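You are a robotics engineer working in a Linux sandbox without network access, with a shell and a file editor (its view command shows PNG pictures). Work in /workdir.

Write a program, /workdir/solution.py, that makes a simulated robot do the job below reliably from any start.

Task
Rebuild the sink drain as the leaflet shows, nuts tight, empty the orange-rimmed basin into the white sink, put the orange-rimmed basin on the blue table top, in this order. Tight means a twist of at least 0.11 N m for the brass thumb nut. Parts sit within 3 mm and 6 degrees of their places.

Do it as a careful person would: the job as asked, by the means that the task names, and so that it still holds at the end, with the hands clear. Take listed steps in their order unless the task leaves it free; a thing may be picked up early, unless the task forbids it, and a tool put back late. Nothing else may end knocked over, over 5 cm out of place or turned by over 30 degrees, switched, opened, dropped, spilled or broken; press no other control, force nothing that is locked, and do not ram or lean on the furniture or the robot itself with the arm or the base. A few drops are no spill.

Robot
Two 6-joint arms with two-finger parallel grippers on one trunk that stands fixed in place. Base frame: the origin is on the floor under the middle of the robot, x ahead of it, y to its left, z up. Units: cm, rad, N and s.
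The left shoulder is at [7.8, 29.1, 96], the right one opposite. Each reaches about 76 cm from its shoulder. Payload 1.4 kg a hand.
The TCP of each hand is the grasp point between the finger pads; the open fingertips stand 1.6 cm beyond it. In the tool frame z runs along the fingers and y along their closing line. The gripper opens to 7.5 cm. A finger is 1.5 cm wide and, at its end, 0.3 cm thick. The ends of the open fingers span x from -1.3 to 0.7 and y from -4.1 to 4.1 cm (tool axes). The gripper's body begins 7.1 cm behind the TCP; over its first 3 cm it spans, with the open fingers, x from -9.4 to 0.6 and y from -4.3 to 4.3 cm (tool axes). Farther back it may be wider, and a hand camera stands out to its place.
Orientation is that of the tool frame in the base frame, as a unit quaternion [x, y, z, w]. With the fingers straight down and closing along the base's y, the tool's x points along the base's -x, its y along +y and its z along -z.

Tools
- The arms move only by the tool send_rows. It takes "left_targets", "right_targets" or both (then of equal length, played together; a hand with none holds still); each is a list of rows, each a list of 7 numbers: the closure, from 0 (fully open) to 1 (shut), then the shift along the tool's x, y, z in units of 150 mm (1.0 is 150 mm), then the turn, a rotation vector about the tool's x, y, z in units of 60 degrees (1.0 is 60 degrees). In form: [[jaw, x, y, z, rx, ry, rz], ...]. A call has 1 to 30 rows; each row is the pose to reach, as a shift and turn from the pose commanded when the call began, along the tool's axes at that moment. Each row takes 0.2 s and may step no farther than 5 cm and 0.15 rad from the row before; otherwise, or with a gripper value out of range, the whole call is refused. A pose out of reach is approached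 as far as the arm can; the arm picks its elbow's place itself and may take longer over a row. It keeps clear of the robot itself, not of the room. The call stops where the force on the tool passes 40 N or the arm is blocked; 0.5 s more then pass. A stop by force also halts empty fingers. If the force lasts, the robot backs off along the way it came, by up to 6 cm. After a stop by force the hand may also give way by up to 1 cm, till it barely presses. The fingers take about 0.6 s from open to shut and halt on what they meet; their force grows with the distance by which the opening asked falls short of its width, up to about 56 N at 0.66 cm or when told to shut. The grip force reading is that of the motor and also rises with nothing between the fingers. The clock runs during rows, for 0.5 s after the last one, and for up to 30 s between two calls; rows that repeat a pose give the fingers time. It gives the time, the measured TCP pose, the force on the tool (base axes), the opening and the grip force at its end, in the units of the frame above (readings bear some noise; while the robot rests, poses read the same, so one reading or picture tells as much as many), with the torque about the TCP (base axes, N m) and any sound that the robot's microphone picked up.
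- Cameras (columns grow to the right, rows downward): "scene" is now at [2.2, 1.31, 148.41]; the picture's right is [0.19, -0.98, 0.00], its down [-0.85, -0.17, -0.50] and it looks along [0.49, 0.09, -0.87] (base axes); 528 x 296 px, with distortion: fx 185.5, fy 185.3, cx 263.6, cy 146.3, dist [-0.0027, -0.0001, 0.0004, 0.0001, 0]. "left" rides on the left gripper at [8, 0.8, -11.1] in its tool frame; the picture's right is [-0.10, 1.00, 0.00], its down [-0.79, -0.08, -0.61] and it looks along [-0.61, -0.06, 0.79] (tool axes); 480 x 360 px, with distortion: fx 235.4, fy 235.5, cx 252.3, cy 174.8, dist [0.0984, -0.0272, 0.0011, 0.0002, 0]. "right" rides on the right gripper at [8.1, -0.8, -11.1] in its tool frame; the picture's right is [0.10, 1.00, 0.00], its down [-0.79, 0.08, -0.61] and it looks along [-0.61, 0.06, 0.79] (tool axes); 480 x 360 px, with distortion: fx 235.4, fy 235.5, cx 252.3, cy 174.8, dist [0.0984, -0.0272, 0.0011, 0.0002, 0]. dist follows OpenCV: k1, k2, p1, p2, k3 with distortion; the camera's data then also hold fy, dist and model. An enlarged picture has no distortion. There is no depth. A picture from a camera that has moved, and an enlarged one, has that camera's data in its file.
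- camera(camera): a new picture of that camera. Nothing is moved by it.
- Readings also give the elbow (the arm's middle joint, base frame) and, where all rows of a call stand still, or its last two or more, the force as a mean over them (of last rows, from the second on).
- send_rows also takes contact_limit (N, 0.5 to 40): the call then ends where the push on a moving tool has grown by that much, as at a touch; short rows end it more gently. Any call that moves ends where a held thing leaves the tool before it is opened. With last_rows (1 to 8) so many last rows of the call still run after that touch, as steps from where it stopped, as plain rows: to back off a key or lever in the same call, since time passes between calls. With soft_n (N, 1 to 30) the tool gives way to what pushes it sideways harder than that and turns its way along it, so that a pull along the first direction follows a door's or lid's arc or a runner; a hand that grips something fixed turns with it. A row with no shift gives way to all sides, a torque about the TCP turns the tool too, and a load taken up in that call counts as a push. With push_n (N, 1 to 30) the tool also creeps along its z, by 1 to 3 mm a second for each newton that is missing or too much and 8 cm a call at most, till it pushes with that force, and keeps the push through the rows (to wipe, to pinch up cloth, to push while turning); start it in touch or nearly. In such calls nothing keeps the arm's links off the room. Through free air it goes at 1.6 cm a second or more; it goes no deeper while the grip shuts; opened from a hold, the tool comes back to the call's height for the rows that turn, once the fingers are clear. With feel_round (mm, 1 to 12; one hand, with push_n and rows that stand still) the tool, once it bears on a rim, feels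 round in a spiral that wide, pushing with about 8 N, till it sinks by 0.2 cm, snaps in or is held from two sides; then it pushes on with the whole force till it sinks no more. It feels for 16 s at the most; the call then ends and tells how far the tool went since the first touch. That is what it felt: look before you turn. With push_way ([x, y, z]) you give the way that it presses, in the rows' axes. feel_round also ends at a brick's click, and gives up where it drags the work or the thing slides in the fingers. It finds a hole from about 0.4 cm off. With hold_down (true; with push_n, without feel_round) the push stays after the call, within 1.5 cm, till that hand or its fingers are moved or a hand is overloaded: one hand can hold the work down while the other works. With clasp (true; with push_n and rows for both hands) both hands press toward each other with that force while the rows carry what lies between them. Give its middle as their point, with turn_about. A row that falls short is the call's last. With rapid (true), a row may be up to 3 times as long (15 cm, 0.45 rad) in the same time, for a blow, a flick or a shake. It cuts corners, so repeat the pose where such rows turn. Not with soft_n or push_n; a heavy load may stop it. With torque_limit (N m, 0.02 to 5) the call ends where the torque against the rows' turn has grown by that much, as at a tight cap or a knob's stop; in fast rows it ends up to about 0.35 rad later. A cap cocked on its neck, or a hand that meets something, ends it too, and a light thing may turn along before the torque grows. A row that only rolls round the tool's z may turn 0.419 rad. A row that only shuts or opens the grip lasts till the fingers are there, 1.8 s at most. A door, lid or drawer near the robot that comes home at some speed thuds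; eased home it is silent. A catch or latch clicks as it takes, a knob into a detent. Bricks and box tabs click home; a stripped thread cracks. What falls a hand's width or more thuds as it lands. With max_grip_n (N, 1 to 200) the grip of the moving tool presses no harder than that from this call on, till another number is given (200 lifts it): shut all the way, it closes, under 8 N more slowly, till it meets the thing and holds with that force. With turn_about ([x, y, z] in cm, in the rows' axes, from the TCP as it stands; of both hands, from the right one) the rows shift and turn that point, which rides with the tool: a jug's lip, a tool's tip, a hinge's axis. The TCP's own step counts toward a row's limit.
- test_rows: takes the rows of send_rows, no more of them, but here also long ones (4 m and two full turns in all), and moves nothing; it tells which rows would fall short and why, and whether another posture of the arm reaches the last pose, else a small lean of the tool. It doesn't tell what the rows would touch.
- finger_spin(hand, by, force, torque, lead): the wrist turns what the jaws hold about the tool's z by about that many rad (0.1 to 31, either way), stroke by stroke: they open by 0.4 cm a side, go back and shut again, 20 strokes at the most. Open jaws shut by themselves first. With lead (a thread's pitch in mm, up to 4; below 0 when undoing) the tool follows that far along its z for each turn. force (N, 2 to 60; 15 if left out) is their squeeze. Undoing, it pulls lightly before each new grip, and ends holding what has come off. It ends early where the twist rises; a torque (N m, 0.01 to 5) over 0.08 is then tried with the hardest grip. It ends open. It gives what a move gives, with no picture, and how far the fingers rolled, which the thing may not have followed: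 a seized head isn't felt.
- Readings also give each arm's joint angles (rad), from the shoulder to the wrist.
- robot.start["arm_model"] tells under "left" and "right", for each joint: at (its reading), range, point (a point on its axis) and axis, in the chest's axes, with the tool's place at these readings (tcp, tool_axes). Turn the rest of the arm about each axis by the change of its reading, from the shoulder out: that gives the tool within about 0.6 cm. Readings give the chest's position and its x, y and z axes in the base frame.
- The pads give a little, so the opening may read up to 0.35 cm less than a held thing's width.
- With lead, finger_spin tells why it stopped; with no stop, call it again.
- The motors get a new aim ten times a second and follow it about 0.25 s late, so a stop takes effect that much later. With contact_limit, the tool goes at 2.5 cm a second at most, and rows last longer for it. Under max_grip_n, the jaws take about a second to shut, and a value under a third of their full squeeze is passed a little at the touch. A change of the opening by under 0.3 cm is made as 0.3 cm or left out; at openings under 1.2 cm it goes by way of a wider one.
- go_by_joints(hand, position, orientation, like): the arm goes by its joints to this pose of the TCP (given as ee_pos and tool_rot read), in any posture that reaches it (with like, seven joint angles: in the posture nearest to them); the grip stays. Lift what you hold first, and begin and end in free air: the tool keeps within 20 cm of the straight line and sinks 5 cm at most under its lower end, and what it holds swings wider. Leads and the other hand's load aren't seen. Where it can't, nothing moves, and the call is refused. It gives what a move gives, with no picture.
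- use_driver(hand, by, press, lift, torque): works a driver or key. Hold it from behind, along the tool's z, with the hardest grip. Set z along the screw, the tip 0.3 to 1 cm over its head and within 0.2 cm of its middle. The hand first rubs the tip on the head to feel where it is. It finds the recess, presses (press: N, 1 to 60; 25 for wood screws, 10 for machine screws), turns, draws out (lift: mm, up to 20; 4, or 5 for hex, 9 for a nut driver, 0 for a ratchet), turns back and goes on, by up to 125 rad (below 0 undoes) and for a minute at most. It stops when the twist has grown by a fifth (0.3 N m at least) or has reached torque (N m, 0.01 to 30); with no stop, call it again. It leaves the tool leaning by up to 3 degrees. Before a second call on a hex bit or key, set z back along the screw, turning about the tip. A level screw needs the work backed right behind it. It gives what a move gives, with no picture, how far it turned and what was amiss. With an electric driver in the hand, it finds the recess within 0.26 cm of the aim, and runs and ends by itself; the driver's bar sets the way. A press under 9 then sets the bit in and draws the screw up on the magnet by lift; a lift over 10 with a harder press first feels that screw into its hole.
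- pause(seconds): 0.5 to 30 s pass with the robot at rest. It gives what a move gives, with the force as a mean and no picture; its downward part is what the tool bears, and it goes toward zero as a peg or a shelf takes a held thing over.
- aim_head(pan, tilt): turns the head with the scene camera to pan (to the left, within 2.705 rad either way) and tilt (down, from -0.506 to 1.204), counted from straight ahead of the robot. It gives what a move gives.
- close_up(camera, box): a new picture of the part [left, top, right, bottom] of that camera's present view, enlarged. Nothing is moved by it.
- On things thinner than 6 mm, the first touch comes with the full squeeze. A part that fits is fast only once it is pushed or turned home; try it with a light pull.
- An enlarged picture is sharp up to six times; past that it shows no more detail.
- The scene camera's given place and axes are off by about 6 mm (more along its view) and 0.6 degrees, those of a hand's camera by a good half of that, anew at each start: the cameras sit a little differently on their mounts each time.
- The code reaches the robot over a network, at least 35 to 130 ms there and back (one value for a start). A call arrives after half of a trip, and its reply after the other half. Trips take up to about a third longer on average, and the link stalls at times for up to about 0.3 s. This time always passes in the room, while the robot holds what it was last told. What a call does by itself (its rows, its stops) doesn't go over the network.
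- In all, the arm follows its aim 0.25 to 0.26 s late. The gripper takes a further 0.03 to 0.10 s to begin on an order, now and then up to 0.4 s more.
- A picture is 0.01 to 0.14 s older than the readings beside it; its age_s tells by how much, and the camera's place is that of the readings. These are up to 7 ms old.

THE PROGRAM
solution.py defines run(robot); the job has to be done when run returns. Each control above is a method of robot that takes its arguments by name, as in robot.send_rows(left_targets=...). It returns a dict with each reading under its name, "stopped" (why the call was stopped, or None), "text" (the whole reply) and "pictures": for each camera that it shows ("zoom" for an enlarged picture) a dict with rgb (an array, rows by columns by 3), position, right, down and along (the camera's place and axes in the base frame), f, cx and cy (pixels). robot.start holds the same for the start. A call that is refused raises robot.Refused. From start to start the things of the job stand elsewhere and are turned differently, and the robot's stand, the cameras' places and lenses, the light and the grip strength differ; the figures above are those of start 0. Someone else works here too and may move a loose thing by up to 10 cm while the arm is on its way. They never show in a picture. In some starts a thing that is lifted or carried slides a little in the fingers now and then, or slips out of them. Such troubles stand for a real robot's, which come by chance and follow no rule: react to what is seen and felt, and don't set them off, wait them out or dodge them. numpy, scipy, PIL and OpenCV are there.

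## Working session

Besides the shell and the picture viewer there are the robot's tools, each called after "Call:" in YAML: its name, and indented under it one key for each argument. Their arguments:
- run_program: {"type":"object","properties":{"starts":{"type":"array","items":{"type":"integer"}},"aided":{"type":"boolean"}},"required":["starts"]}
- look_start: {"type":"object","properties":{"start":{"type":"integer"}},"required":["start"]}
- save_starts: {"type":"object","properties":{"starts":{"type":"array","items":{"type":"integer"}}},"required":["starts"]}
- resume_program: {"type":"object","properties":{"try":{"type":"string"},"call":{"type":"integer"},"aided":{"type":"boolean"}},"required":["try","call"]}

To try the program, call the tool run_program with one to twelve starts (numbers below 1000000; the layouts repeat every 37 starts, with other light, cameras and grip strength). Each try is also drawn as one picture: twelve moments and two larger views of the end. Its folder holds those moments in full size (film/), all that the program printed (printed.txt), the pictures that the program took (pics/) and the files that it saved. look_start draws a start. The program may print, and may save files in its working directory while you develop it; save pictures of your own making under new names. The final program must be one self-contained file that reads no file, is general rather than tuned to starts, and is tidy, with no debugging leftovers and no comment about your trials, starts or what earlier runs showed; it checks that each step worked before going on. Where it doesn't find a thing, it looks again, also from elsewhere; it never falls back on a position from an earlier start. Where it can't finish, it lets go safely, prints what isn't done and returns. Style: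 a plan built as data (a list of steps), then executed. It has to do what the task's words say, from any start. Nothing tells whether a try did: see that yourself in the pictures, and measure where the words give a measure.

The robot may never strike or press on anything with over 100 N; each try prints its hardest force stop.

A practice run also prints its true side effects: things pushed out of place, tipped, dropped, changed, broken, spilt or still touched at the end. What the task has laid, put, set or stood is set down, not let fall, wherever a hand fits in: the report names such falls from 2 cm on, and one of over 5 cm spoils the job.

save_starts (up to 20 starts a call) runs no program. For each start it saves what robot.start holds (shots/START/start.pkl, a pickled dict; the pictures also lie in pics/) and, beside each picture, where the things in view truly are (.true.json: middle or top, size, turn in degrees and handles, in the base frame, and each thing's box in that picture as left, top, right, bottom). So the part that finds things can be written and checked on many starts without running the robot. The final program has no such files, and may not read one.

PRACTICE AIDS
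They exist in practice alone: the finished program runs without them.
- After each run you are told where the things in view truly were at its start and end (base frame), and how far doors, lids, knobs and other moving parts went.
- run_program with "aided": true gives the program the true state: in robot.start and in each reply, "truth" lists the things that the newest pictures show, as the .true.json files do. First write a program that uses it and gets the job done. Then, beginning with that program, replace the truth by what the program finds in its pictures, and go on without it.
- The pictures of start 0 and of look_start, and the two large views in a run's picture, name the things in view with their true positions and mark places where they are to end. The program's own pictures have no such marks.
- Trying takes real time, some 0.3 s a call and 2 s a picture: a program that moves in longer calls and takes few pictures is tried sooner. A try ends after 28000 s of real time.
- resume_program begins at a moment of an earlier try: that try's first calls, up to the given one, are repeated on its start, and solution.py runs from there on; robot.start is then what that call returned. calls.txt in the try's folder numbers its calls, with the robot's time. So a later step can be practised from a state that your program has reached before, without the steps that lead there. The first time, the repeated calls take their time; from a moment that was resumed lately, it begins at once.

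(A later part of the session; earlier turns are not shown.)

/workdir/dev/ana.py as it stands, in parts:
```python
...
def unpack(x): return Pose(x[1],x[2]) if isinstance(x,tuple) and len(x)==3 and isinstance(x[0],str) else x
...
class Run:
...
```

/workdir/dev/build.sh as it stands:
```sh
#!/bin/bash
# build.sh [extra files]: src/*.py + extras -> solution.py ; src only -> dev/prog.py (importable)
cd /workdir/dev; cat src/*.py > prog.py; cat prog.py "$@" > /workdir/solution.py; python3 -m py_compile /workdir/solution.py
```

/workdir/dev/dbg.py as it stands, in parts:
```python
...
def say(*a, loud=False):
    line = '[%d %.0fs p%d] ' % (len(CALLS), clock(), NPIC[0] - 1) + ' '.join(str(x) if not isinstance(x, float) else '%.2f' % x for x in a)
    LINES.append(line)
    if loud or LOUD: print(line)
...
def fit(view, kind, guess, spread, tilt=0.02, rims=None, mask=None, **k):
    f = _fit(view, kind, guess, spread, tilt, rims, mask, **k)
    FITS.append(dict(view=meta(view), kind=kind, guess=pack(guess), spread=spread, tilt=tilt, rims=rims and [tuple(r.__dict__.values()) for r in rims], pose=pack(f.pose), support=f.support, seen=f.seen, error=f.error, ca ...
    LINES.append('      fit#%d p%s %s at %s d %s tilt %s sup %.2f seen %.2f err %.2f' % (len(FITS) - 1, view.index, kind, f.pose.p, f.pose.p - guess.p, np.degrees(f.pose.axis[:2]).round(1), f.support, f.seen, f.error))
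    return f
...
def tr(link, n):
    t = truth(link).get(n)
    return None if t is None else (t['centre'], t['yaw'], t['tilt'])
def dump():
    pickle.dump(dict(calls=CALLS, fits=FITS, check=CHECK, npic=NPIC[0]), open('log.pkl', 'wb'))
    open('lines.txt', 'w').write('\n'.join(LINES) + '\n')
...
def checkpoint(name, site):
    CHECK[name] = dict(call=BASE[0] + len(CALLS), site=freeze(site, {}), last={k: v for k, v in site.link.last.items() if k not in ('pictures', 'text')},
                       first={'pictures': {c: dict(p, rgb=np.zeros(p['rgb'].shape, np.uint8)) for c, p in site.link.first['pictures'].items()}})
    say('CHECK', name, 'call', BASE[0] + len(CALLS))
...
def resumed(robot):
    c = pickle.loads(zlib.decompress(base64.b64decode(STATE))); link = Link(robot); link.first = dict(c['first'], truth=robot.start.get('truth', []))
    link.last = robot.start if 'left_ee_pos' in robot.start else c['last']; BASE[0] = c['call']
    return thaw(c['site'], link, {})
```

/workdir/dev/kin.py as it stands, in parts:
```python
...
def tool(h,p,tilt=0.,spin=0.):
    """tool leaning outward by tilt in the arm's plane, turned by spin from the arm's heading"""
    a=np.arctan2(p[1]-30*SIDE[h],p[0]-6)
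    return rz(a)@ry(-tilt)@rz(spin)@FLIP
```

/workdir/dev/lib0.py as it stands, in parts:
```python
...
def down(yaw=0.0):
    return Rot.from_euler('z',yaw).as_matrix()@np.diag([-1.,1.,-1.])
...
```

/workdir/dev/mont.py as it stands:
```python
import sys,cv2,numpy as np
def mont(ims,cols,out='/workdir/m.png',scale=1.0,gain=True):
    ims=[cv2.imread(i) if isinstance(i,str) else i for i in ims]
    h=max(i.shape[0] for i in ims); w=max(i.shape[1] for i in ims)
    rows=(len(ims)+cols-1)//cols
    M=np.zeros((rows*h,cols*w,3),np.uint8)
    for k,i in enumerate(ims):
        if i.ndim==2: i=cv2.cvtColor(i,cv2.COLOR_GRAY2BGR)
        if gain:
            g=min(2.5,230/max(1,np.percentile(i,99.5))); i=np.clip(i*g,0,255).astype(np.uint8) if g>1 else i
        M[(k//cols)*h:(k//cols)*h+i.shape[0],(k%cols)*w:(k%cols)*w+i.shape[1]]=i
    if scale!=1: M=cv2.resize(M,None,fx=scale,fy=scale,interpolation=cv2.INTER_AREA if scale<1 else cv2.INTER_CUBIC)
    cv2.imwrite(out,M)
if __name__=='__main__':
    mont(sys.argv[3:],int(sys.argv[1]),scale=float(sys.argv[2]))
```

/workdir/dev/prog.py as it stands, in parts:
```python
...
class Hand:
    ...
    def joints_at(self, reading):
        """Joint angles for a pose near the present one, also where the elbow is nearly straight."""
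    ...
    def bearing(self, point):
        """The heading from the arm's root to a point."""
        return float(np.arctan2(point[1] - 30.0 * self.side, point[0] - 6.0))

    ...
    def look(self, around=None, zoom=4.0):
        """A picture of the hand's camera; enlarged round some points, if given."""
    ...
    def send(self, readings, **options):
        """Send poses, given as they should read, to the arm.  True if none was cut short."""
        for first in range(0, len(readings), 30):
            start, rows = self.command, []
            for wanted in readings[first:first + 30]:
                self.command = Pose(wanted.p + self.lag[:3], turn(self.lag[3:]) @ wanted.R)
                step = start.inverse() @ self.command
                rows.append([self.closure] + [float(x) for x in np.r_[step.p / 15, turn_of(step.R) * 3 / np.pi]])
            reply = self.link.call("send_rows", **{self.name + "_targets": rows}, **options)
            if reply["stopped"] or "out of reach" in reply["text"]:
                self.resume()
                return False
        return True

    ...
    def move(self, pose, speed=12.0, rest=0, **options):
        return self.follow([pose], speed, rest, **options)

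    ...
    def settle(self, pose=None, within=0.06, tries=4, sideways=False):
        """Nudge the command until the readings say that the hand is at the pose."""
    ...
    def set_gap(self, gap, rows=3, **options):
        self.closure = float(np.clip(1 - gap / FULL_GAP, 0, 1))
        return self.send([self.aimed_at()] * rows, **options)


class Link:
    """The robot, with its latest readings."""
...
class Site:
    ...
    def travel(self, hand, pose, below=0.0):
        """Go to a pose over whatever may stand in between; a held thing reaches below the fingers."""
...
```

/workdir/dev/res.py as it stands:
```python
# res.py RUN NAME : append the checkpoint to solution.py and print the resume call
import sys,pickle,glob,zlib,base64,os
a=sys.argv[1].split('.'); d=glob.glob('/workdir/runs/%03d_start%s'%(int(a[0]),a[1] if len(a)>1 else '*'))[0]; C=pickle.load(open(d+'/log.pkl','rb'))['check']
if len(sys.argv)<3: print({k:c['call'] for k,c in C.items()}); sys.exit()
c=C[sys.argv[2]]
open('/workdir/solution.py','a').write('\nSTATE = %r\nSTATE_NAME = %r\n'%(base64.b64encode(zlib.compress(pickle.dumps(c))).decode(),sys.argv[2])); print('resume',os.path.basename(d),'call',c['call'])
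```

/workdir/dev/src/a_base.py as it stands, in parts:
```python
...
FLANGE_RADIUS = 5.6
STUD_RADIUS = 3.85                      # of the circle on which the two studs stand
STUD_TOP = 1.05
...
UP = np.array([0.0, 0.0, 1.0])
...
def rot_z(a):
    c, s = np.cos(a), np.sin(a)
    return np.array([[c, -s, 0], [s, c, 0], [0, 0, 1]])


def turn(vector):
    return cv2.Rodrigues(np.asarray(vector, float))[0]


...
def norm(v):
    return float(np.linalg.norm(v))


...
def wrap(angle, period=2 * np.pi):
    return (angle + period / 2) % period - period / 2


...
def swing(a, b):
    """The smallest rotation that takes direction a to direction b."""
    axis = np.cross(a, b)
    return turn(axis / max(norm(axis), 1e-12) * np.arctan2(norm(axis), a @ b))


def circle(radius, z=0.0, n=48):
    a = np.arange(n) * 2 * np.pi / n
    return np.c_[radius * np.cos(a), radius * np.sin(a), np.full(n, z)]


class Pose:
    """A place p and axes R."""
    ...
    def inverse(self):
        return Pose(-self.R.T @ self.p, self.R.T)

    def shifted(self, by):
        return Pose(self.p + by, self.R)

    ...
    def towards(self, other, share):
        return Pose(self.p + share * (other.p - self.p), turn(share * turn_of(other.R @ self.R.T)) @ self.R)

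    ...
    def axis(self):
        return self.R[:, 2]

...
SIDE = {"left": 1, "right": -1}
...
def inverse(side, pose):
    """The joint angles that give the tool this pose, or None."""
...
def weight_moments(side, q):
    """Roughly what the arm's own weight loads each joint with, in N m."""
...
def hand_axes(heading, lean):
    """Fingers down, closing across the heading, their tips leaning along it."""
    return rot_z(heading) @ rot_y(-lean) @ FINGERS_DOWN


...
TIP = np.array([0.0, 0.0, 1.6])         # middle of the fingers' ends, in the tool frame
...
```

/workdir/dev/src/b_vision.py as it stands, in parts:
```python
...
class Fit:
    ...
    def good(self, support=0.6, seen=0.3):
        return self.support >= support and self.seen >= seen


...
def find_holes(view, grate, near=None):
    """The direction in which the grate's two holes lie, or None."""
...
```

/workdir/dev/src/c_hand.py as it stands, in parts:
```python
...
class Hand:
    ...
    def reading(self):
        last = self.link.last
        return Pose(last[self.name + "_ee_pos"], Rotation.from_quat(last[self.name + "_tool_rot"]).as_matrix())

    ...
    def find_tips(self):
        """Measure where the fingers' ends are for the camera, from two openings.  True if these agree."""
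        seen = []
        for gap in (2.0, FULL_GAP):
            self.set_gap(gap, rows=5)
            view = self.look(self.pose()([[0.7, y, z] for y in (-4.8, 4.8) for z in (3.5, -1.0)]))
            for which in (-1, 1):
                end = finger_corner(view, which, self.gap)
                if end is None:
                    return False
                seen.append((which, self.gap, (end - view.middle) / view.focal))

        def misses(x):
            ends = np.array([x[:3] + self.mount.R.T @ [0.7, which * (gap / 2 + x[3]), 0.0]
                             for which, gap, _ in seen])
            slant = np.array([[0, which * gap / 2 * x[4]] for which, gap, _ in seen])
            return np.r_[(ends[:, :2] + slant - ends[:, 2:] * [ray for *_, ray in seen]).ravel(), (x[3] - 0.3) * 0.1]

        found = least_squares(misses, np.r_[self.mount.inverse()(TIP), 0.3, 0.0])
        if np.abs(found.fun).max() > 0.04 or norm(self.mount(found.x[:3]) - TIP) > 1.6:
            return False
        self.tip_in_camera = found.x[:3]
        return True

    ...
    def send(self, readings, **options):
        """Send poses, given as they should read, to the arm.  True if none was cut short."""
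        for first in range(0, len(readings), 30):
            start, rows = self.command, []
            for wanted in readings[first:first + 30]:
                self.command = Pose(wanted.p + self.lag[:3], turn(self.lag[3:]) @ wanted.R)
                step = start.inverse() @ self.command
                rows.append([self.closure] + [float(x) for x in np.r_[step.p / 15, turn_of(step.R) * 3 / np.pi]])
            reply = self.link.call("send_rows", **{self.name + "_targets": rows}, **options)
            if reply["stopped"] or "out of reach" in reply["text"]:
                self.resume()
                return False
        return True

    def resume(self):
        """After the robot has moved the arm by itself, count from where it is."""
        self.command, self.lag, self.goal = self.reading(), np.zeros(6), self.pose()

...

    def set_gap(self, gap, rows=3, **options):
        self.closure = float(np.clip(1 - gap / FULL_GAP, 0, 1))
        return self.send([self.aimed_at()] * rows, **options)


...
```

```bash
cd /workdir/dev; sed -i 's/^STUD_RADIUS = 3.85/STUD_RADIUS = 3.9 /' src/a_base.py; cat > t6.py <<'EOF'
def around(c,r,h): return c+np.vstack([circle(r,0,12),circle(r,h,12)])
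def tips_at(p,heading,lean): return Pose(p,hand_axes(heading,lean))@Pose(-TIP)
def st(h,n,tag): say(tag,'gap',h.gap,'grip',h.grip_force,'F',h.force,'tip',h.pose()(TIP),'truth',tr(h.link,n))
def pick(s,h,n,c,R,H,ends,pre,hold,lean,turned=0,**o):
    hd=h.bearing(c)+turned
    h.set_gap(pre,rows=1); s.travel(h,tips_at(c+UP*(H+1.5),hd,lean)); h.settle(within=.2)
    f=fit(h.look(around(c,R+2,H)),n,Pose(c),0.7,0.02); c=f.pose.p; assert f.good(.5)
    h.settle(tips_at(c+UP*(H+0.6),hd,lean))
    v=h.look(around(c,R+1,H)); f=fit(v,n,Pose(c),0.3,0.02); c=f.pose.p; assert f.good(.5)
    yaw=find_holes(v,f.pose) if n=='grate' else 0
    h.settle(tips_at(c+UP*ends,hd,lean),tries=2); st(h,n,'down')
    h.set_gap(hold,rows=5,**o); st(h,n,'gripped'); held=h.pose().inverse()@Pose(c,rot_z(yaw)); say('held0',held.p); held.p[1]=0
    h.move(h.goal.shifted(UP*2),5,rest=2); c=c+UP*2
    v=h.look(around(c,R+1,H)); f=fit(v,n,v.tool@held,0.15,0.04); st(h,n,'lifted'); assert f.good(.5)
    held=v.tool.inverse()@f.pose; say('held',held.p,'tilt',np.degrees(f.pose.axis[:2]))
    return held
def place(s,h,n,held,R,H,seat,release,lean,turned=0,first=2.5,second=0.2,off=np.zeros(3),stay=False):
    hd=h.bearing(s.drain)+turned; Rt=hand_axes(hd,lean); d=s.drain
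    def pose(z):
        R_=swing(Rt@held.axis,UP)@Rt
        if n=='grate': x=(R_@held.R)[:,0]; R_=rot_z(wrap(np.radians(89)-np.arctan2(x[1],x[0]),np.pi))@R_
        return Pose(d+off+UP*z-R_@held.p,R_)
    s.travel(h,pose(first),H)
    for z in (first,second):
        h.settle(pose(z))
        v=h.look(np.vstack([around(d,6,0),around(d+off+UP*z,R,H)]))
        f=fit(v,n,v.tool@held,0.15,0.04)
        g=fit(v,'drain',Pose(d),0.3,0.01)
        say('drain',g.pose.p-s.drain,g.support,'part',f.pose.p-g.pose.p,np.degrees(f.pose.axis[:2]),f.support); st(h,n,'z%.1f'%z)
        if g.support>.25: d=g.pose.p
        assert f.good(.5)
        P=f.pose
        if n=='grate':
            a=np.arctan2(P.R[1,0],P.R[0,0]); b=find_holes(v,P,a); say('holes',np.degrees(a),b and np.degrees(b)); P=Pose(P.p,swing(UP,P.axis)@rot_z(b or a))
        held=v.tool.inverse()@P
    h.settle(pose(z)); ok=h.move(pose(seat),2.5,rest=2,contact_limit=6); h.look(around(d,6,0)); st(h,n,'seated %s'%ok)
    if stay: return d,held
    h.set_gap(release,rows=4); st(h,n,'released')
    if n=='ball': h.set_gap(1.3)
    h.move(h.goal.shifted(UP*(71-h.goal(TIP)[2])),5,rest=1); h.look(around(d,6,0)); st(h,n,'up')
XY=dict(cup=[49.6,16.8],ball=[44.6,33.5],ring=[40.5,25.5],funnel=[58.5,22.4],sieve=[39.5,48.7],grate=[55.4,37],nut=[36.7,35.5],nut2=[31.3,21])
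at=lambda n:np.r_[XY[n],74]+[1.15,-0.9,0]
EOF
cat > t7.py <<'EOF'
def run(robot):
    try:
        s=resumed(robot); h=s.left
        held=pick(s,h,'ball',at('ball'),1.1,2.2,0.85,3.6,1.8,0.36); checkpoint('ballheld',s)
        place(s,h,'ball',held,1.1,2.2,-4.4,2.5,0.36); checkpoint('ball',s)
        held=pick(s,h,'ring',at('ring'),2.9,.8,0.36,3.0,4.3,0.36); checkpoint('ringheld',s)
        place(s,h,'ring',held,2.9,.8,-2.95,3.0,0.36); checkpoint('ring',s)
        held=pick(s,h,'funnel',at('funnel'),2.9,3.4,2.75,2.4,3.7,0.36); checkpoint('funnelheld',s)
        place(s,h,'funnel',held,2.9,3.4,-4.85,2.4,0.36,second=-1.8); checkpoint('funnel',s)
        held=pick(s,h,'sieve',at('sieve'),2.9,1.5,0.75,1.4,2.7,0.36); checkpoint('sieveheld',s)
        place(s,h,'sieve',held,2.9,1.5,-2.45,1.4,0.36); checkpoint('sieve',s)
        held=pick(s,h,'grate',at('grate'),4.7,2.2,1.0,2.6,0.6,0.36,turned=-0.5); checkpoint('grateheld',s)
        place(s,h,'grate',held,4.7,2.2,-0.5,2.4,0.36,first=3,second=1.5); checkpoint('grate',s)
        held=pick(s,h,'nut',at('nut'),0.9,1.4,0.6,3.0,1.2,0.36); checkpoint('nutheld',s)
        s.d,s.held=place(s,h,'nut',held,0.9,1.4,0.6,2.4,0.36,first=3,second=1.5,off=3.9*rot_z(np.radians(89))[:,0],stay=True); checkpoint('nut',s)
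    except Exception: print(traceback.format_exc()[-600:])
    finally: dump()
EOF
./build.sh dbg.py t6.py t7.py; python3 res.py 13 cup
```

```text
resume 013_start1 call 100
```

Call:
resume_program:
  try: "013_start1"
  call: 100
  aided: true

```text
start 1: the program ran to its end; ended at 247 s after 100 calls; force stops 0; side effects: trap funnel is still touched; picture: runs/015_start1/film.png
truly, at the start (base frame, cm): teal trap cup middle [49.6, 16.8, 76.0], turned -38.0 degrees; orange float ball middle [44.6, 33.5, 75.1], turned -16.0 degrees; black seal ring middle [40.5, 25.5, 74.4], turned 169.0 degrees; blue dip funnel middle [58.5, 22.4, 75.7], turned -53.0 degrees; yellow hair sieve middle [39.5, 48.7, 74.7], turned 149.0 degrees; cream drain grate middle [55.4, 37.0, 75.1], turned -18.0 degrees; brass thumb nut middle [36.7, 35.5, 74.7], turned -50.0 degrees; brass thumb nut middle [31.3, 21.0, 74.7], turned -17.0 degrees; orange-rimmed basin middle [52.6, -47.5, 79.8], turned -40.0 degrees; blue table top top [57.9, -5.0, 74.0], turned -90.0 degrees; grey ball rest middle [30.9, 28.0, 74.2], turned -90.0 degrees
truly, at the end (base frame, cm): teal trap cup middle [46.9, -4.9, 61.3], turned -60.0 degrees; black seal ring middle [46.9, -4.9, 64.5], turned 137.0 degrees; blue dip funnel middle [57.5, 22.5, 76.3], turned -52.0 degrees; cream drain grate middle [55.4, 37.0, 75.1], turned -18.0 degrees; brass thumb nut middle [36.7, 35.5, 74.7], turned -50.0 degrees; brass thumb nut middle [31.3, 21.0, 74.7], turned -17.0 degrees; orange-rimmed basin middle [52.6, -47.5, 79.8], turned -40.0 degrees; blue table top top [57.9, -5.0, 74.0], turned -90.0 degrees; drain leaflet middle [79.3, 25.0, 87.3], turned -91.0 degrees; grey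 ball rest middle [30.9, 28.0, 74.2], turned -90.0 degrees
Traceback (most recent call last):
  File "solution.py", line 1127, in run
    held=pick(s,h,'funnel',at('funnel'),2.9,3.4,2.75,2.4,3.7,0.36); checkpoint('funnelheld',s)
  File "solution.py", line 1091, in pick
    v=h.look(around(c,R+1,H)); f=fit(v,n,v.tool@held,0.15,0.04); st(h,n,'lifted'); assert f.good(.5)
                                                                                          ~~~~~~^^^^
AssertionError
```

```bash
cd /workdir; grep -v "fit#" runs/015*/lines.txt | cut -c1-150; cd dev; python3 ana.py 15 "3:$(python3 -c "from ana import *;print(Run(15).npic)")" 7 0.5
```

```text
[15 151s p4] down gap 3.63 grip 0.10 F [ 0.1 -0.3  1. ] tip [46.02 32.54 74.52] truth ([44.6, 33.5, 75.1], -16.0, 0)
[16 153s p4] gripped gap 2.05 grip 24.20 F [-0.6 -0.5  0.6] tip [46.02 32.54 74.52] truth ([44.6, 33.5, 75.1], -16.0, 1)
[16 153s p4] held0 [0.22 0.05 2.26]
[18 154s p5] lifted gap 2.05 grip 24.10 F [-0.2 -0.5 -0.6] tip [45.86 32.58 76.16] truth ([44.4, 33.4, 76.7], -16.0, 1)
[18 154s p5] held [ 0.2  -0.02  2.32] tilt [0.43 0.01]
[18 154s p5] CHECK ballheld call 118
[24 163s p6] drain [ 0.12  0.09 -0.03] 0.68 part [-0.04 -0.12  2.52] [ 0.08 -0.04] 0.80
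[24 163s p6] z2.5 gap 2.05 grip 24.40 F [-1.1  0.2  0.7] tip [48.02 -6.35 70.24] truth ([46.8, -5.1, 70.4], -61.0, 0)
[30 168s p7] drain [-0.05 -0.05 -0.03] 0.61 part [0.31 0.03 0.16] [ 0.31 -0.4 ] 0.63
[30 168s p7] z0.2 gap 2.05 grip 24.10 F [-0.2  0.6  0.7] tip [48.17 -6.28 67.89] truth ([47.1, -4.9, 68.1], -60.0, 0)
[36 175s p7]   >> send_rows stopped in row 7 (left hand): the force on the tool changed by as much as was asked; the commanded pose now lies on the ro
[37 175s p8] seated False gap 2.05 grip 23.70 F [ 0.7 -0.3  0. ] tip [47.89 -6.42 65.86] truth ([46.9, -5.0, 66.1], -60.0, 1)
[38 177s p8] released gap 2.48 grip 0.10 F [-0.7 -0.1 -0.3] tip [47.89 -6.42 65.88] truth ([46.8, -4.9, 60.8], -60.0, 1)
[41 180s p9] up gap 1.25 grip 0.10 F [ 0.7 -0.3 -0.4] tip [47.7  -6.4  70.72] truth ([46.8, -4.9, 60.8], -60.0, 1)
[41 180s p9] CHECK ball call 141
[56 196s p11] down gap 2.97 grip 0.10 F [-0.1  0.6  2.9] tip [41.96 24.58 74.29] truth ([40.5, 25.5, 74.4], 169.0, 0)
[57 202s p11] gripped gap 3.86 grip 0.00 F [-0.2 -0.2  1.9] tip [41.94 24.53 74.32] truth ([40.5, 25.5, 74.4], 169.0, 0)
[57 202s p11] held0 [0.24 0.06 1.95]
[59 204s p12] lifted gap 3.89 grip 0.20 F [ 0.4 -0.9 -0.6] tip [41.49 24.5  75.81] truth ([40.0, 25.5, 75.9], 169.0, 0)
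[59 204s p12] held [0.24 0.01 1.91] tilt [ 0.16 -0.58]
[59 204s p12] CHECK ringheld call 159
[68 215s p13] drain [-0.   -0.02 -0.03] 0.61 part [-0.05  0.06  2.29] [ 0.21 -0.13] 0.93
[68 215s p13] z2.5 gap 3.89 grip 0.10 F [ 1.2 -0.2 -0.3] tip [48.05 -6.38 69.69] truth ([46.8, -4.9, 69.5], 137.0, 1)
[74 220s p14] drain [ 0.01  0.01 -0.03] 0.56 part [ 0.11 -0.03  0.2 ] [ 0.01 -0.04] 0.81
[74 220s p14] z0.2 gap 3.89 grip 0.10 F [-0.3  0.   0.1] tip [48.22 -6.46 67.56] truth ([47.0, -5.0, 67.4], 137.0, 0)
[77 224s p14]   >> send_rows stopped in row 3 (left hand): the force on the tool changed by as much as was asked; the commanded pose now lies on the r
[78 224s p15] seated False gap 3.89 grip 0.00 F [ 1.2 -0.8 -0.3] tip [48.13 -6.36 66.72] truth ([46.9, -4.9, 66.5], 137.0, 1)
[79 225s p15] released gap 2.90 grip 0.00 F [-0.3  0.4 -0.4] tip [48.18 -6.21 66.69] truth ([46.9, -4.9, 64.5], 137.0, 0)
[81 227s p16] up gap 2.90 grip 0.20 F [ 0.  -0.7 -0.9] tip [48.2  -6.16 70.75] truth ([46.9, -4.9, 64.5], 137.0, 0)
[81 227s p16] CHECK ring call 181
[97 243s p18] down gap 2.41 grip 0.00 F [ 0.3  0.8 -0.7] tip [59.9  21.27 76.46] truth ([58.5, 22.4, 75.7], -53.0, 0)
[98 245s p18] gripped gap 3.50 grip 0.10 F [-0.5  0.4  0.6] tip [60.42 21.16 77.4 ] truth ([58.7, 22.3, 76.1], -52.0, 1)
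[98 245s p18] held0 [1.77 0.05 4.66]
[100 246s p19] lifted gap 3.50 grip 0.00 F [ 0.   0.2 -0.6] tip [59.3  21.34 77.58] truth ([57.5, 22.5, 76.3], -52.0, 2)
```

View /workdir/m.png

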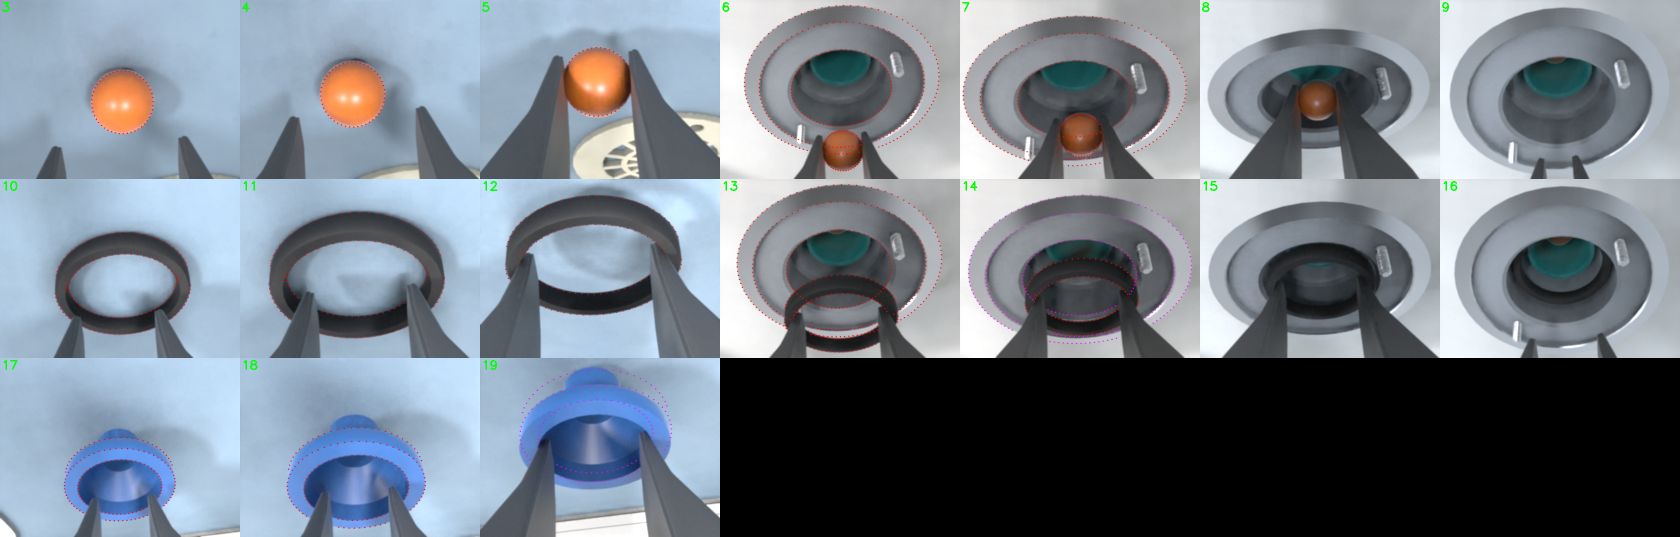

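```bash
cd /workdir/dev; cat > cm.py <<'EOF'
from ana import *
def track(R,a,b,name='left'):
    side=SIDE[name]; cmd=None
    for k,(c,arg,r) in enumerate(R.calls):
        if name+'_ee_pos' not in r: continue
        M=Pose(r[name+'_ee_pos'],Rotation.from_quat(r[name+'_tool_rot']).as_matrix())
        rows=arg.get(name+'_targets')
        if rows and cmd is not None:
            row=rows[-1]; new=cmd@Pose(np.array(row[1:4])*15,turn(np.array(row[4:])*np.pi/3))
            if a<=k+1<=b:
                q=np.delete(r[name+'_joint angles'],2); qc=inverse(side,new)
                print(k+1,'%.1f'%r['clock'],len(rows),'step',new.p-cmd.p,'read-cmd',M.p-new.p,'dq mrad',None if qc is None else ((q-qc)*1000).round().astype(int),'q2 %.2f'%q[2],r['stopped'] and 'STOP' or '')
            cmd=new
        if r['stopped'] or cmd is None: cmd=M if cmd is not None else unpack(('P',*[R.cmd0[3][k] for k in 'pR'])) if hasattr(R,'cmd0') else M
if __name__=='__main__':
    R=Run(sys.argv[1]); R0=Run(sys.argv[4]); hs=R0.check[sys.argv[5]]['site'][3]['left'][3]['command'][3]
    cmd0=Pose(hs['p'],hs['R']); R.calls=[('x',{},{'left_ee_pos':cmd0.p,'left_tool_rot':Rotation.from_matrix(cmd0.R).as_quat(),'stopped':None})]+R.calls
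    track(R,int(sys.argv[2])+1,int(sys.argv[3])+1)
EOF
python3 cm.py 15 2 36 13 cup; echo; python3 cm.py 15 82 100 13 cup
```

```text
3 137.2 5 step [ 0.   -0.    9.23] read-cmd [-0.12  0.21 -0.57] dq mrad [ -1   3  16 -11  -2  -1] q2 0.85 
4 141.0 16 step [-3.28 37.3  -0.17] read-cmd [ 0.15 -0.01 -0.21] dq mrad [ 1 10 -8  0  2  3] q2 1.92 
5 141.9 2 step [-0.   -0.   -2.54] read-cmd [ 0.17 -0.1   0.18] dq mrad [ 3  0 -9  9  2  3] q2 1.95 
6 142.9 2 step [-0.24  0.11 -0.19] read-cmd [ 0.13 -0.1   0.07] dq mrad [ 4  0 -3  0  2  0] q2 1.97 
8 143.9 2 step [ 0.28  0.15 -1.05] read-cmd [-0.08  0.06  0.03] dq mrad [ 0 -1 -2  6  3 -2] q2 1.96 
9 144.9 2 step [ 0.15 -0.1   0.09] read-cmd [-0.    0.13  0.  ] dq mrad [-4  1 -1  1 -1 -5] q2 1.96 
10 145.9 2 step [-0.03 -0.08  0.04] read-cmd [ 0.05  0.15 -0.04] dq mrad [-4  2  1 -4 -1 -9] q2 1.96 
11 146.8 2 step [-0.05 -0.04  0.04] read-cmd [ 0.    0.13 -0.11] dq mrad [ -5   3   3  -8  -3 -10] q2 1.96 
12 147.8 2 step [0.03 0.01 0.07] read-cmd [-0.09  0.07 -0.17] dq mrad [-3  3  6 -8 -5 -2] q2 1.96 
14 149.1 3 step [ 0.01 -0.16 -1.94] read-cmd [0.05 0.14 0.16] dq mrad [-6 -7  4 -4 -5 -2] q2 1.98 
15 150.0 2 step [-0.03 -0.01 -0.2 ] read-cmd [-0.01  0.06  0.22] dq mrad [-2 -8  4 -1 -3 -4] q2 1.98 
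16 151.0 2 step [ 0.03  0.06 -0.09] read-cmd [-0.01  0.03  0.04] dq mrad [-2 -4  5 -4 -1 -3] q2 1.98 
17 152.9 5 step [0. 0. 0.] read-cmd [-0.01  0.03  0.04] dq mrad [-2 -4  5 -4 -1 -3] q2 1.98 
18 154.3 4 step [-0.   -0.    1.98] read-cmd [-0.16  0.07 -0.31] dq mrad [ -3   3   8 -13  -1  -3] q2 1.97 
20 155.6 3 step [0.01 0.   5.47] read-cmd [-0.26  0.06 -0.34] dq mrad [ -3  -1  16 -14  -3  -3] q2 1.90 
21 159.4 16 step [  2.76 -37.39   0.17] read-cmd [-0.09 -0.26  0.18] dq mrad [ 5 -3 -2  0  1  2] q2 0.80 
22 161.0 5 step [ -0.     0.   -11.92] read-cmd [-0.2 -0.1  0.2] dq mrad [  3 -13  19  -9   3   6] q2 0.98 
23 162.0 2 step [0. 0. 0.] read-cmd [-0.2  -0.1   0.23] dq mrad [  3 -13  19  -9   3   6] q2 0.98 
24 162.9 2 step [ 0.16  0.14 -0.03] read-cmd [-0.15 -0.1   0.23] dq mrad [  3 -12  18  -9   0   0] q2 0.98 
26 164.2 3 step [ 0.13  0.08 -2.31] read-cmd [-0.21 -0.04  0.08] dq mrad [  5 -13  22 -13   3   1] q2 0.97 
27 165.2 2 step [ 0.04 -0.02  0.12] read-cmd [-0.06 -0.14  0.18] dq mrad [ 4 -6  6 -4  2 -1] q2 0.95 
28 166.2 2 step [-0.12  0.07 -0.06] read-cmd [ 0.04 -0.14  0.16] dq mrad [ 2 -1 -3  0 -1  0] q2 0.96 
29 167.1 2 step [-0.1   0.02  0.  ] read-cmd [ 0.14 -0.14  0.18] dq mrad [ 1  0 -7  1  1  1] q2 0.96 
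30 168.1 2 step [-0.1   0.   -0.01] read-cmd [ 0.15 -0.2   0.14] dq mrad [  0   3 -12   5   0   0] q2 0.96 
32 169.2 2 step [-0.24 -0.06  0.01] read-cmd [-0.05  0.21 -0.28] dq mrad [-1 10 -9 11  0 -4] q2 1.00 
33 170.1 2 step [ 0.13 -0.28  0.36] read-cmd [-0.02  0.34 -0.33] dq mrad [-3  9 -5  9 -3 -4] q2 1.00 
34 171.1 2 step [ 0.   -0.16  0.12] read-cmd [ 0.01  0.22 -0.27] dq mrad [ -5   9 -10   8  -4  -5] q2 1.00 
35 172.1 2 step [-0.02  0.07 -0.03] read-cmd [ 0.03  0.16 -0.22] dq mrad [ -5   9 -12  10  -5  -4] q2 1.00 
36 173.0 2 step [-0.02  0.06 -0.04] read-cmd [-0.05  0.2  -0.23] dq mrad [-5  6 -3  5 -5 -3] q2 1.01 
37 175.0 12 step [ 0.02 -0.01 -4.58] read-cmd [-0.    0.07  2.26] dq mrad [ -1 -62  32  33   1  -2] q2 1.00 STOP

83 228.1 1 step [0. 0. 0.] read-cmd [ 0.04  0.17 -0.22] dq mrad [ -3  14 -20  16  -3 -10] q2 0.93 
84 229.8 5 step [ 0.   -0.    9.24] read-cmd [ 0.1   0.09 -0.27] dq mrad [ -3  27 -43  30  -3 -10] q2 0.79 
85 232.7 12 step [10.93 26.89 -0.02] read-cmd [0.21 0.12 0.11] dq mrad [ -1  22 -47  33   3  -6] q2 0.92 
86 233.5 1 step [-0.    0.   -1.36] read-cmd [ 0.46 -0.03  0.68] dq mrad [  1  14 -56  38   5  -4] q2 0.93 
87 234.6 2 step [-0.36  0.03 -0.55] read-cmd [ 0.29 -0.01  0.29] dq mrad [  2  16 -43  29   7  -8] q2 0.99 
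88 235.5 2 step [ 0.06 -0.01  0.21] read-cmd [0.34 0.1  0.19] dq mrad [ -1  24 -56  39   7  -4] q2 0.98 
90 236.6 2 step [ 0.3  -0.11 -1.04] read-cmd [0.31 0.1  0.49] dq mrad [  0  18 -56  45   6  -4] q2 0.96 
91 237.6 2 step [-0.01 -0.09 -0.12] read-cmd [0.33 0.03 0.3 ] dq mrad [  0  18 -47  33   2  -8] q2 0.98 
92 238.5 2 step [-0.02  0.04  0.13] read-cmd [0.32 0.02 0.16] dq mrad [  0  18 -44  29  -2 -10] q2 0.98 
93 239.5 2 step [0.01 0.02 0.14] read-cmd [ 0.34 -0.05  0.28] dq mrad [  0  22 -51  35   2  -4] q2 0.97 
94 240.4 2 step [-0.02  0.06 -0.06] read-cmd [ 0.38 -0.1   0.36] dq mrad [  2  20 -55  38   6  -1] q2 0.97 
96 241.5 2 step [-0.   -0.11 -1.19] read-cmd [ 0.43 -0.04  0.58] dq mrad [  2   8 -37  25   5  -1] q2 1.00 
97 242.4 2 step [-0.07  0.   -0.25] read-cmd [ 0.41 -0.07  0.35] dq mrad [  1  14 -41  26   2  -4] q2 0.99 
98 243.4 2 step [-0.    0.02  0.13] read-cmd [ 0.39 -0.07  0.19] dq mrad [  0  16 -40  22   0  -5] q2 0.99 
99 245.2 5 step [0. 0. 0.] read-cmd [ 0.87 -0.17  1.08] dq mrad [  0  -3 -36  12   0  -5] q2 1.00 
100 246.5 4 step [ 0.   -0.    1.99] read-cmd [-0.19 -0.01 -0.65] dq mrad [  0  23 -21  15   0  -5] q2 0.98 
```

```bash
cd /workdir/dev; cat > fr.py <<'EOF'
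from ana import *
def data(R,name='left'):
    side=SIDE[name]; cmd=None; out=[]; q=None
    for k,(c,arg,r) in enumerate(R.calls):
        if name+'_ee_pos' not in r: continue
        M=Pose(r[name+'_ee_pos'],Rotation.from_quat(r[name+'_tool_rot']).as_matrix()); rows=arg.get(name+'_targets')
        h=object.__new__(Hand); h.side=side; h.name=name; h.link=Link.__new__(Link); h.link.last=r; qn=h.joints_at(M)
        if cmd is None:
            if rows:
                row=rows[-1]; continue_=True
                import pickle
                s0=pickle.load(open('/workdir/shots/%s/start.pkl'%R.dir.split('start')[1],'rb')); cmd=Pose(s0[name+'_ee_pos'],Rotation.from_quat(s0[name+'_tool_rot']).as_matrix())
            else: continue
        if rows:
            P=[cmd@Pose(np.array(row[1:4])*15,turn(np.array(row[4:])*np.pi/3)) for row in rows]; Q=[inverse(side,p) for p in P]; q0=inverse(side,cmd)
            bad=r['stopped'] or 'out of reach' in r['text']
            if bad: break
            if q is not None and all(x is not None for x in Q): out.append((q,np.array([q0]+Q),qn,weight_moments(side,qn),k+1))
            cmd=P[-1]
        q=qn
    return out
def predict(D,x):
    out=[]
    for q,Q,qn,mo,k in D:
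        d=x[:6]+x[12:18]*np.abs(mo); b=x[6:12]; q=q.copy()
        for c in Q: q=np.clip(q,c+b-d,c+b+d)
        out.append(qn-q)
    return np.array(out)
if __name__=='__main__':
  for name,arm in (('12.1','left'),('12.8','left'),('12.1','right'),('12.8','right')):
    D=data(Run(name),arm)
    F=least_squares(lambda x:np.r_[predict(D,x*1e-3).ravel()*1e3,x[12:]*3],np.r_[5,11,18,13,4,7,np.zeros(12)],loss='soft_l1',diff_step=.02)
    print(name,arm,len(D),'band',F.x[:6],'bias',F.x[6:12],'load',F.x[12:]); E=predict(D,F.x*1e-3)*1e3
    small=np.array([np.abs(d[1][-1]-d[1][0]).max()<.05 for d in D]); raw=np.array([d[2]-d[1][-1] for d in D])*1e3
    print('  raw',raw.std(0),'res small',E[small].std(0),'big',E[~small].std(0))
    if name=='12.8' and arm=='left':
        import matplotlib; matplotlib.use('Agg'); import matplotlib.pyplot as plt
        fig,ax=plt.subplots(2,3,figsize=(15,8))
        for j in range(6):
            a=ax.flat[j]; X=np.array([d[1][-1][j]-d[0][j] for d in D])*1e3; Y=np.array([d[2][j]-d[0][j] for d in D])*1e3
            a.plot(np.clip(X,-70,70),X-Y,'.'); a.plot([-25,25],[-25,25],'r'); a.grid(); a.set_title('joint %d: lag after vs asked-before'%j)
        plt.tight_layout(); plt.savefig('/workdir/m.png')
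EOF
python3 fr.py
```

```text
12.1 left 57 band [  1.58   4.19   4.07   2.29   3.79 -29.96] bias [ 0.81 -0.43  3.02 -2.1   0.05 31.3 ] load [ 0.    0.31  0.03  0.1  -0.02  0.  ]
  raw [2.24 7.46 8.94 5.6  3.26 2.83] res small [1.39 3.3  6.77 5.16 1.8  2.8 ] big [ 2.26  6.02 11.9   5.67  1.53  2.89]
12.8 left 79 band [ 1.86 -1.63  1.32  2.28  4.36  4.38] bias [-0.6  -1.74  2.96 -0.84  0.89  0.02] load [-0.    0.94  0.08  0.72 -0.   -0.  ]
  raw [2.09 5.83 5.11 4.43 4.   3.89] res small [1.4  2.44 4.8  3.88 1.84 1.85] big [1.95 2.35 4.06 4.11 2.27 2.39]Traceback (most recent call last):
  File "/workdir/dev/fr.py", line 37, in <module>
    import matplotlib; matplotlib.use('Agg'); import matplotlib.pyplot as plt
    ^^^^^^^^^^^^^^^^^
ModuleNotFoundError: No module named 'matplotlib'
```

```bash
cd /workdir/dev; python3 - <<'EOF'
p='src/c_hand.py'; s=open(p).read()
s=s.replace('''            if reply["stopped"] or "out of reach" in reply["text"]:
                self.resume()
                return False
        return True
''','''            if "lies on the row's line" in reply["text"]:
                way = self.command.p - start.p
                share = (self.reading().p - start.p) @ way / max(way @ way, 1e-6)
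                self.command, self.goal = start.towards(self.command, np.clip(share, 0, 1)), self.pose()
                return False
            if reply["stopped"] or "out of reach" in reply["text"]:
                self.resume()
                return False
        return True
''')
s=s.replace('''    def set_gap(self, gap, rows=3, **options):''','''    def press(self, pose, limit=12.0, speed=2.5):
        """Go straight to a pose till something is in the way.  Gives how much of the way is left."""
        for _ in range(4):
            if self.move(pose, speed, rest=1, contact_limit=limit) or norm(self.force) > 0.3 * limit:
                break
        return float(self.pose()(TIP)[2] - pose(TIP)[2])

    def set_gap(self, gap, rows=2, **options):''')
s=s.replace("self.set_gap(gap, rows=5)","self.set_gap(gap, rows=3)")
open(p,'w').write(s)
s=open('t6.py').read()
s=s.replace("ok=h.move(pose(seat),2.5,rest=2,contact_limit=6)","ok=h.press(pose(seat))").replace("rows=5,**o","rows=2,**o").replace("release,rows=4","release").replace("held=h.pose().inverse()@Pose(c,rot_z(yaw))","held=down.inverse()@Pose(c,rot_z(yaw))").replace("st(h,n,'down')","st(h,n,'down'); down=h.pose()").replace("v.tool@held,0.15,0.04); st(h,n,'lifted')","v.tool@held,0.25,0.04); st(h,n,'lifted')")
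open('t6.py','w').write(s)
s=open('t7.py').read()
L=[l for l in s.split('\n') if "'ball'" not in l and "'ring'" not in l]
open('t7.py','w').write('\n'.join(L).replace("3.4,2.75,2.4,3.7","3.4,3.0,2.5,3.85"))
EOF
./build.sh dbg.py t6.py t7.py; python3 res.py 15 ring
```

```text
resume 015_start1 call 181
```

Call:
resume_program:
  try: "015_start1"
  call: 181
  aided: true

```text
start 1: the program ran to its end; ended at 399 s after 159 calls; force stops 0; side effects: trap nut0 is still touched; picture: runs/016_start1/film.png
truly, at the start (base frame, cm): teal trap cup middle [49.6, 16.8, 76.0], turned -38.0 degrees; orange float ball middle [44.6, 33.5, 75.1], turned -16.0 degrees; black seal ring middle [40.5, 25.5, 74.4], turned 169.0 degrees; blue dip funnel middle [58.5, 22.4, 75.7], turned -53.0 degrees; yellow hair sieve middle [39.5, 48.7, 74.7], turned 149.0 degrees; cream drain grate middle [55.4, 37.0, 75.1], turned -18.0 degrees; brass thumb nut middle [36.7, 35.5, 74.7], turned -50.0 degrees; brass thumb nut middle [31.3, 21.0, 74.7], turned -17.0 degrees; orange-rimmed basin middle [52.6, -47.5, 79.8], turned -40.0 degrees; blue table top top [57.9, -5.0, 74.0], turned -90.0 degrees; grey ball rest middle [30.9, 28.0, 74.2], turned -90.0 degrees
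truly, at the end (base frame, cm): teal trap cup middle [46.9, -4.9, 61.3], turned -60.0 degrees; blue dip funnel middle [46.9, -5.1, 64.0], turned -81.0 degrees; yellow hair sieve middle [47.1, -5.1, 65.5], turned 85.0 degrees; cream drain grate middle [46.8, -4.9, 67.5], turned -90.0 degrees; brass thumb nut middle [47.2, -1.3, 68.7], turned -99.0 degrees; brass thumb nut middle [31.3, 21.0, 74.7], turned -17.0 degrees; orange-rimmed basin middle [52.6, -47.5, 79.8], turned -40.0 degrees; blue table top top [57.9, -5.0, 74.0], turned -90.0 degrees; drain leaflet middle [79.3, 25.0, 87.3], turned -91.0 degrees
```

```bash
cd /workdir; grep -v "fit#" runs/016*/lines.txt | cut -c1-150; cd dev; python3 ana.py 16 "3:$(python3 -c "from ana import *;print(Run(16).npic)")" 7 0.5
```

```text
[15 242s p4] down gap 2.51 grip 0.20 F [-0.8  0.2 -0.9] tip [59.95 21.11 76.96] truth ([58.5, 22.4, 75.7], -53.0, 0)
[16 243s p4] gripped gap 3.46 grip 0.00 F [-0.7  0.2  0.5] tip [60.02 21.1  77.  ] truth ([58.5, 22.2, 75.7], -51.0, 1)
[16 243s p4] held0 [1.09 0.06 4.45]
[18 245s p5] lifted gap 3.53 grip 0.00 F [ 1.2 -0.6  0.1] tip [59.5  21.26 77.89] truth ([57.8, 22.2, 76.5], -49.0, 3)
[18 245s p5] held [ 1.27 -0.14  4.52] tilt [1.14 1.86]
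[18 245s p5] CHECK funnelheld call 199
[27 255s p6] drain [ 0.15  0.16 -0.01] 0.57 part [ 0.01 -0.28  2.92] [-0.16 -0.05] 0.81
[27 255s p6] z2.5 gap 3.56 grip 0.10 F [-0.6  0.  -0.2] tip [48.32 -6.59 73.08] truth ([47.0, -5.3, 71.4], -81.0, 0)
[33 261s p7] drain [-0.04 -0.04  0.  ] 0.50 part [ 0.29  0.19 -1.81] [-0.19 -0.09] 0.84
[33 261s p7] z-1.8 gap 3.56 grip 0.00 F [ 0.2  0.4 -0.8] tip [48.41 -6.3  68.35] truth ([47.2, -4.8, 66.6], -81.0, 0)
[39 267s p8] seated 0.3907840431057821 gap 3.56 grip 0.00 F [-0.8  1.2  0.2] tip [48.08 -6.56 65.74] truth ([46.9, -5.0, 64.1], -81.0, 0)
[40 268s p8] released gap 2.44 grip 0.10 F [-0.5 -0.2 -0.3] tip [48.17 -6.65 65.73] truth ([46.9, -5.1, 64.0], -81.0, 0)
[42 270s p9] up gap 2.44 grip 0.00 F [ 2.1 -1.5 -0.4] tip [48.17 -6.48 70.88] truth ([46.9, -5.1, 64.0], -81.0, 0)
[42 270s p9] CHECK funnel call 223
[55 286s p11] down gap 1.45 grip 0.00 F [-2.1 -0.7 -0.5] tip [40.88 48.02 74.68] truth ([39.5, 48.7, 74.7], 149.0, 0)
[56 287s p11] gripped gap 2.38 grip 0.00 F [-0.4  0.4  0.3] tip [40.98 48.11 74.69] truth ([39.4, 48.8, 74.8], 153.0, 1)
[56 287s p11] held0 [0.31 0.03 2.3 ]
[58 288s p12] lifted gap 2.38 grip 0.00 F [ 0.5  0.2 -1. ] tip [40.55 47.89 76.18] truth ([39.0, 48.5, 76.2], 153.0, 1)
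[58 288s p12] held [ 0.46 -0.01  2.3 ] tilt [ 0.59 -0.11]
[58 288s p12] CHECK sieveheld call 239
[67 301s p13] drain [ 0.08  0.03 -0.02] 0.44 part [0.01 0.02 2.47] [-0.24  0.02] 0.92
[67 301s p13] z2.5 gap 2.41 grip 0.00 F [-1.   1.2 -0.2] tip [48.22 -6.39 70.29] truth ([46.9, -5.0, 70.0], 84.0, 0)
[73 306s p14] drain [ 0.06  0.03 -0.05] 0.44 part [ 0.1  -0.02  0.26] [-0.03 -0.24] 0.86
[73 306s p14] z0.2 gap 2.41 grip 0.00 F [-0.3 -0.9  0.6] tip [48.31 -6.48 68.05] truth ([47.0, -5.0, 67.8], 85.0, 0)
[76 309s p15] seated 0.4720812007195576 gap 2.41 grip 0.10 F [-1.   1.   1.3] tip [48.31 -6.55 65.81] truth ([47.1, -5.1, 65.6], 85.0, 0)
[77 311s p15] released gap 1.42 grip 0.00 F [-0.9  0.6  0.2] tip [48.4  -6.61 65.73] truth ([47.1, -5.1, 65.5], 85.0, 0)
[79 313s p16] up gap 1.42 grip 0.00 F [-0.5 -0.4  0.1] tip [48.11 -6.36 70.6 ] truth ([47.1, -5.1, 65.5], 85.0, 0)
[79 313s p16] CHECK sieve call 260
[94 330s p18] down gap 2.61 grip 0.10 F [-3.2  0.1  0.4] tip [56.8  36.09 74.63] truth ([55.4, 37.0, 75.1], -18.0, 0)
[95 331s p18] gripped gap 1.39 grip 38.30 F [ 0.4 -0.3  0.8] tip [56.85 36.07 74.65] truth ([55.5, 37.1, 75.1], -18.0, 0)
[95 331s p18] held0 [0.16 0.04 2.4 ]
[97 332s p19] lifted gap 1.39 grip 38.30 F [ 0.2  0.2 -1.4] tip [56.54 36.1  75.73] truth ([55.1, 37.1, 76.1], -18.0, 1)
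[97 332s p19] held [ 0.14 -0.02  2.45] tilt [ 1.19 -0.54]
[97 332s p19] CHECK grateheld call 278
[106 344s p20] drain [ 0.2  -0.06  0.11] 0.40 part [ 0.02 -0.07  2.99] [0.21 0.24] 0.85
[106 344s p20] z3.0 gap 1.39 grip 37.30 F [ 5.5 -3.8 -1.3] tip [48.21 -6.21 70.99] truth ([46.9, -5.0, 71.0], -90.0, 0)
[106 344s p20] holes -90.98 -92.08
[112 349s p21] drain [ 0.09 -0.14  0.09] 0.31 part [ 0.22 -0.04  1.41] [-0.2 -0.2] 0.85
[112 349s p21] z1.5 gap 1.39 grip 38.20 F [ 0.2  0.5 -0.6] tip [48.25 -6.3  69.38] truth ([47.1, -5.0, 69.4], -89.0, 1)
[112 349s p21] holes -91.21 -91.33
[116 353s p22] seated 1.4490218424851378 gap 1.39 grip 38.00 F [-1.7  2.1  3.8] tip [48.37 -6.59 68.91] truth ([47.3, -5.2, 69.0], -88.0, 0)
[117 354s p22] released gap 2.38 grip 0.00 F [-0.8  1.   3.3] tip [48.57 -6.71 68.85] truth ([47.3, -5.3, 69.0], -88.0, 0)
[119 355s p23] up gap 2.38 grip 0.00 F [ 1.2 -0.3 -0.4] tip [48.06 -6.23 70.5 ] truth ([46.8, -4.9, 67.5], -90.0, 0)
[119 355s p23] CHECK grate call 300
[134 374s p25] down gap 2.97 grip 0.00 F [ 0.1  0.9 -0.4] tip [37.94 34.63 74.48] truth ([36.7, 35.5, 74.7], -50.0, 0)
[135 375s p25] gripped gap 1.68 grip 50.70 F [-0.3 -0.2  0.3] tip [37.93 34.61 74.47] truth ([36.7, 35.5, 74.7], -50.0, 0)
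[135 375s p25] held0 [0.13 0.01 2.14]
[137 376s p26] lifted gap 1.68 grip 50.50 F [-0.2 -0.8 -0.8] tip [37.64 34.65 76.19] truth ([36.3, 35.4, 76.4], -50.0, 1)
[137 376s p26] held [0.12 0.   2.24] tilt [ 1.28 -0.46]
[137 376s p26] CHECK nutheld call 318
[146 388s p27] drain [ 0.04  0.14 -0.08] 0.51 part [0.02 3.86 3.03] [0.53 0.2 ] 0.93
[146 388s p27] z3.0 gap 1.68 grip 51.00 F [ 0.3 -1.1 -0.2] tip [48.04 -2.32 70.53] truth ([46.9, -1.2, 70.5], -99.0, 0)
[152 393s p28] drain [-0.1  -0.05 -0.08] 0.52 part [0.24 4.11 1.51] [ 0.42 -0.02] 0.91
[152 393s p28] z1.5 gap 1.68 grip 51.10 F [-0.4  0.3 -0.6] tip [48.09 -2.23 69.05] truth ([47.1, -0.9, 69.0], -99.0, 0)
[159 399s p29] seated 0.6286462223929448 gap 1.68 grip 51.00 F [ 0.3  0.4 -0.1] tip [48.26 -2.6  68.77] truth ([47.2, -1.3, 68.7], -99.0, 1)
[159 399s p29] CHECK nut call 340
```

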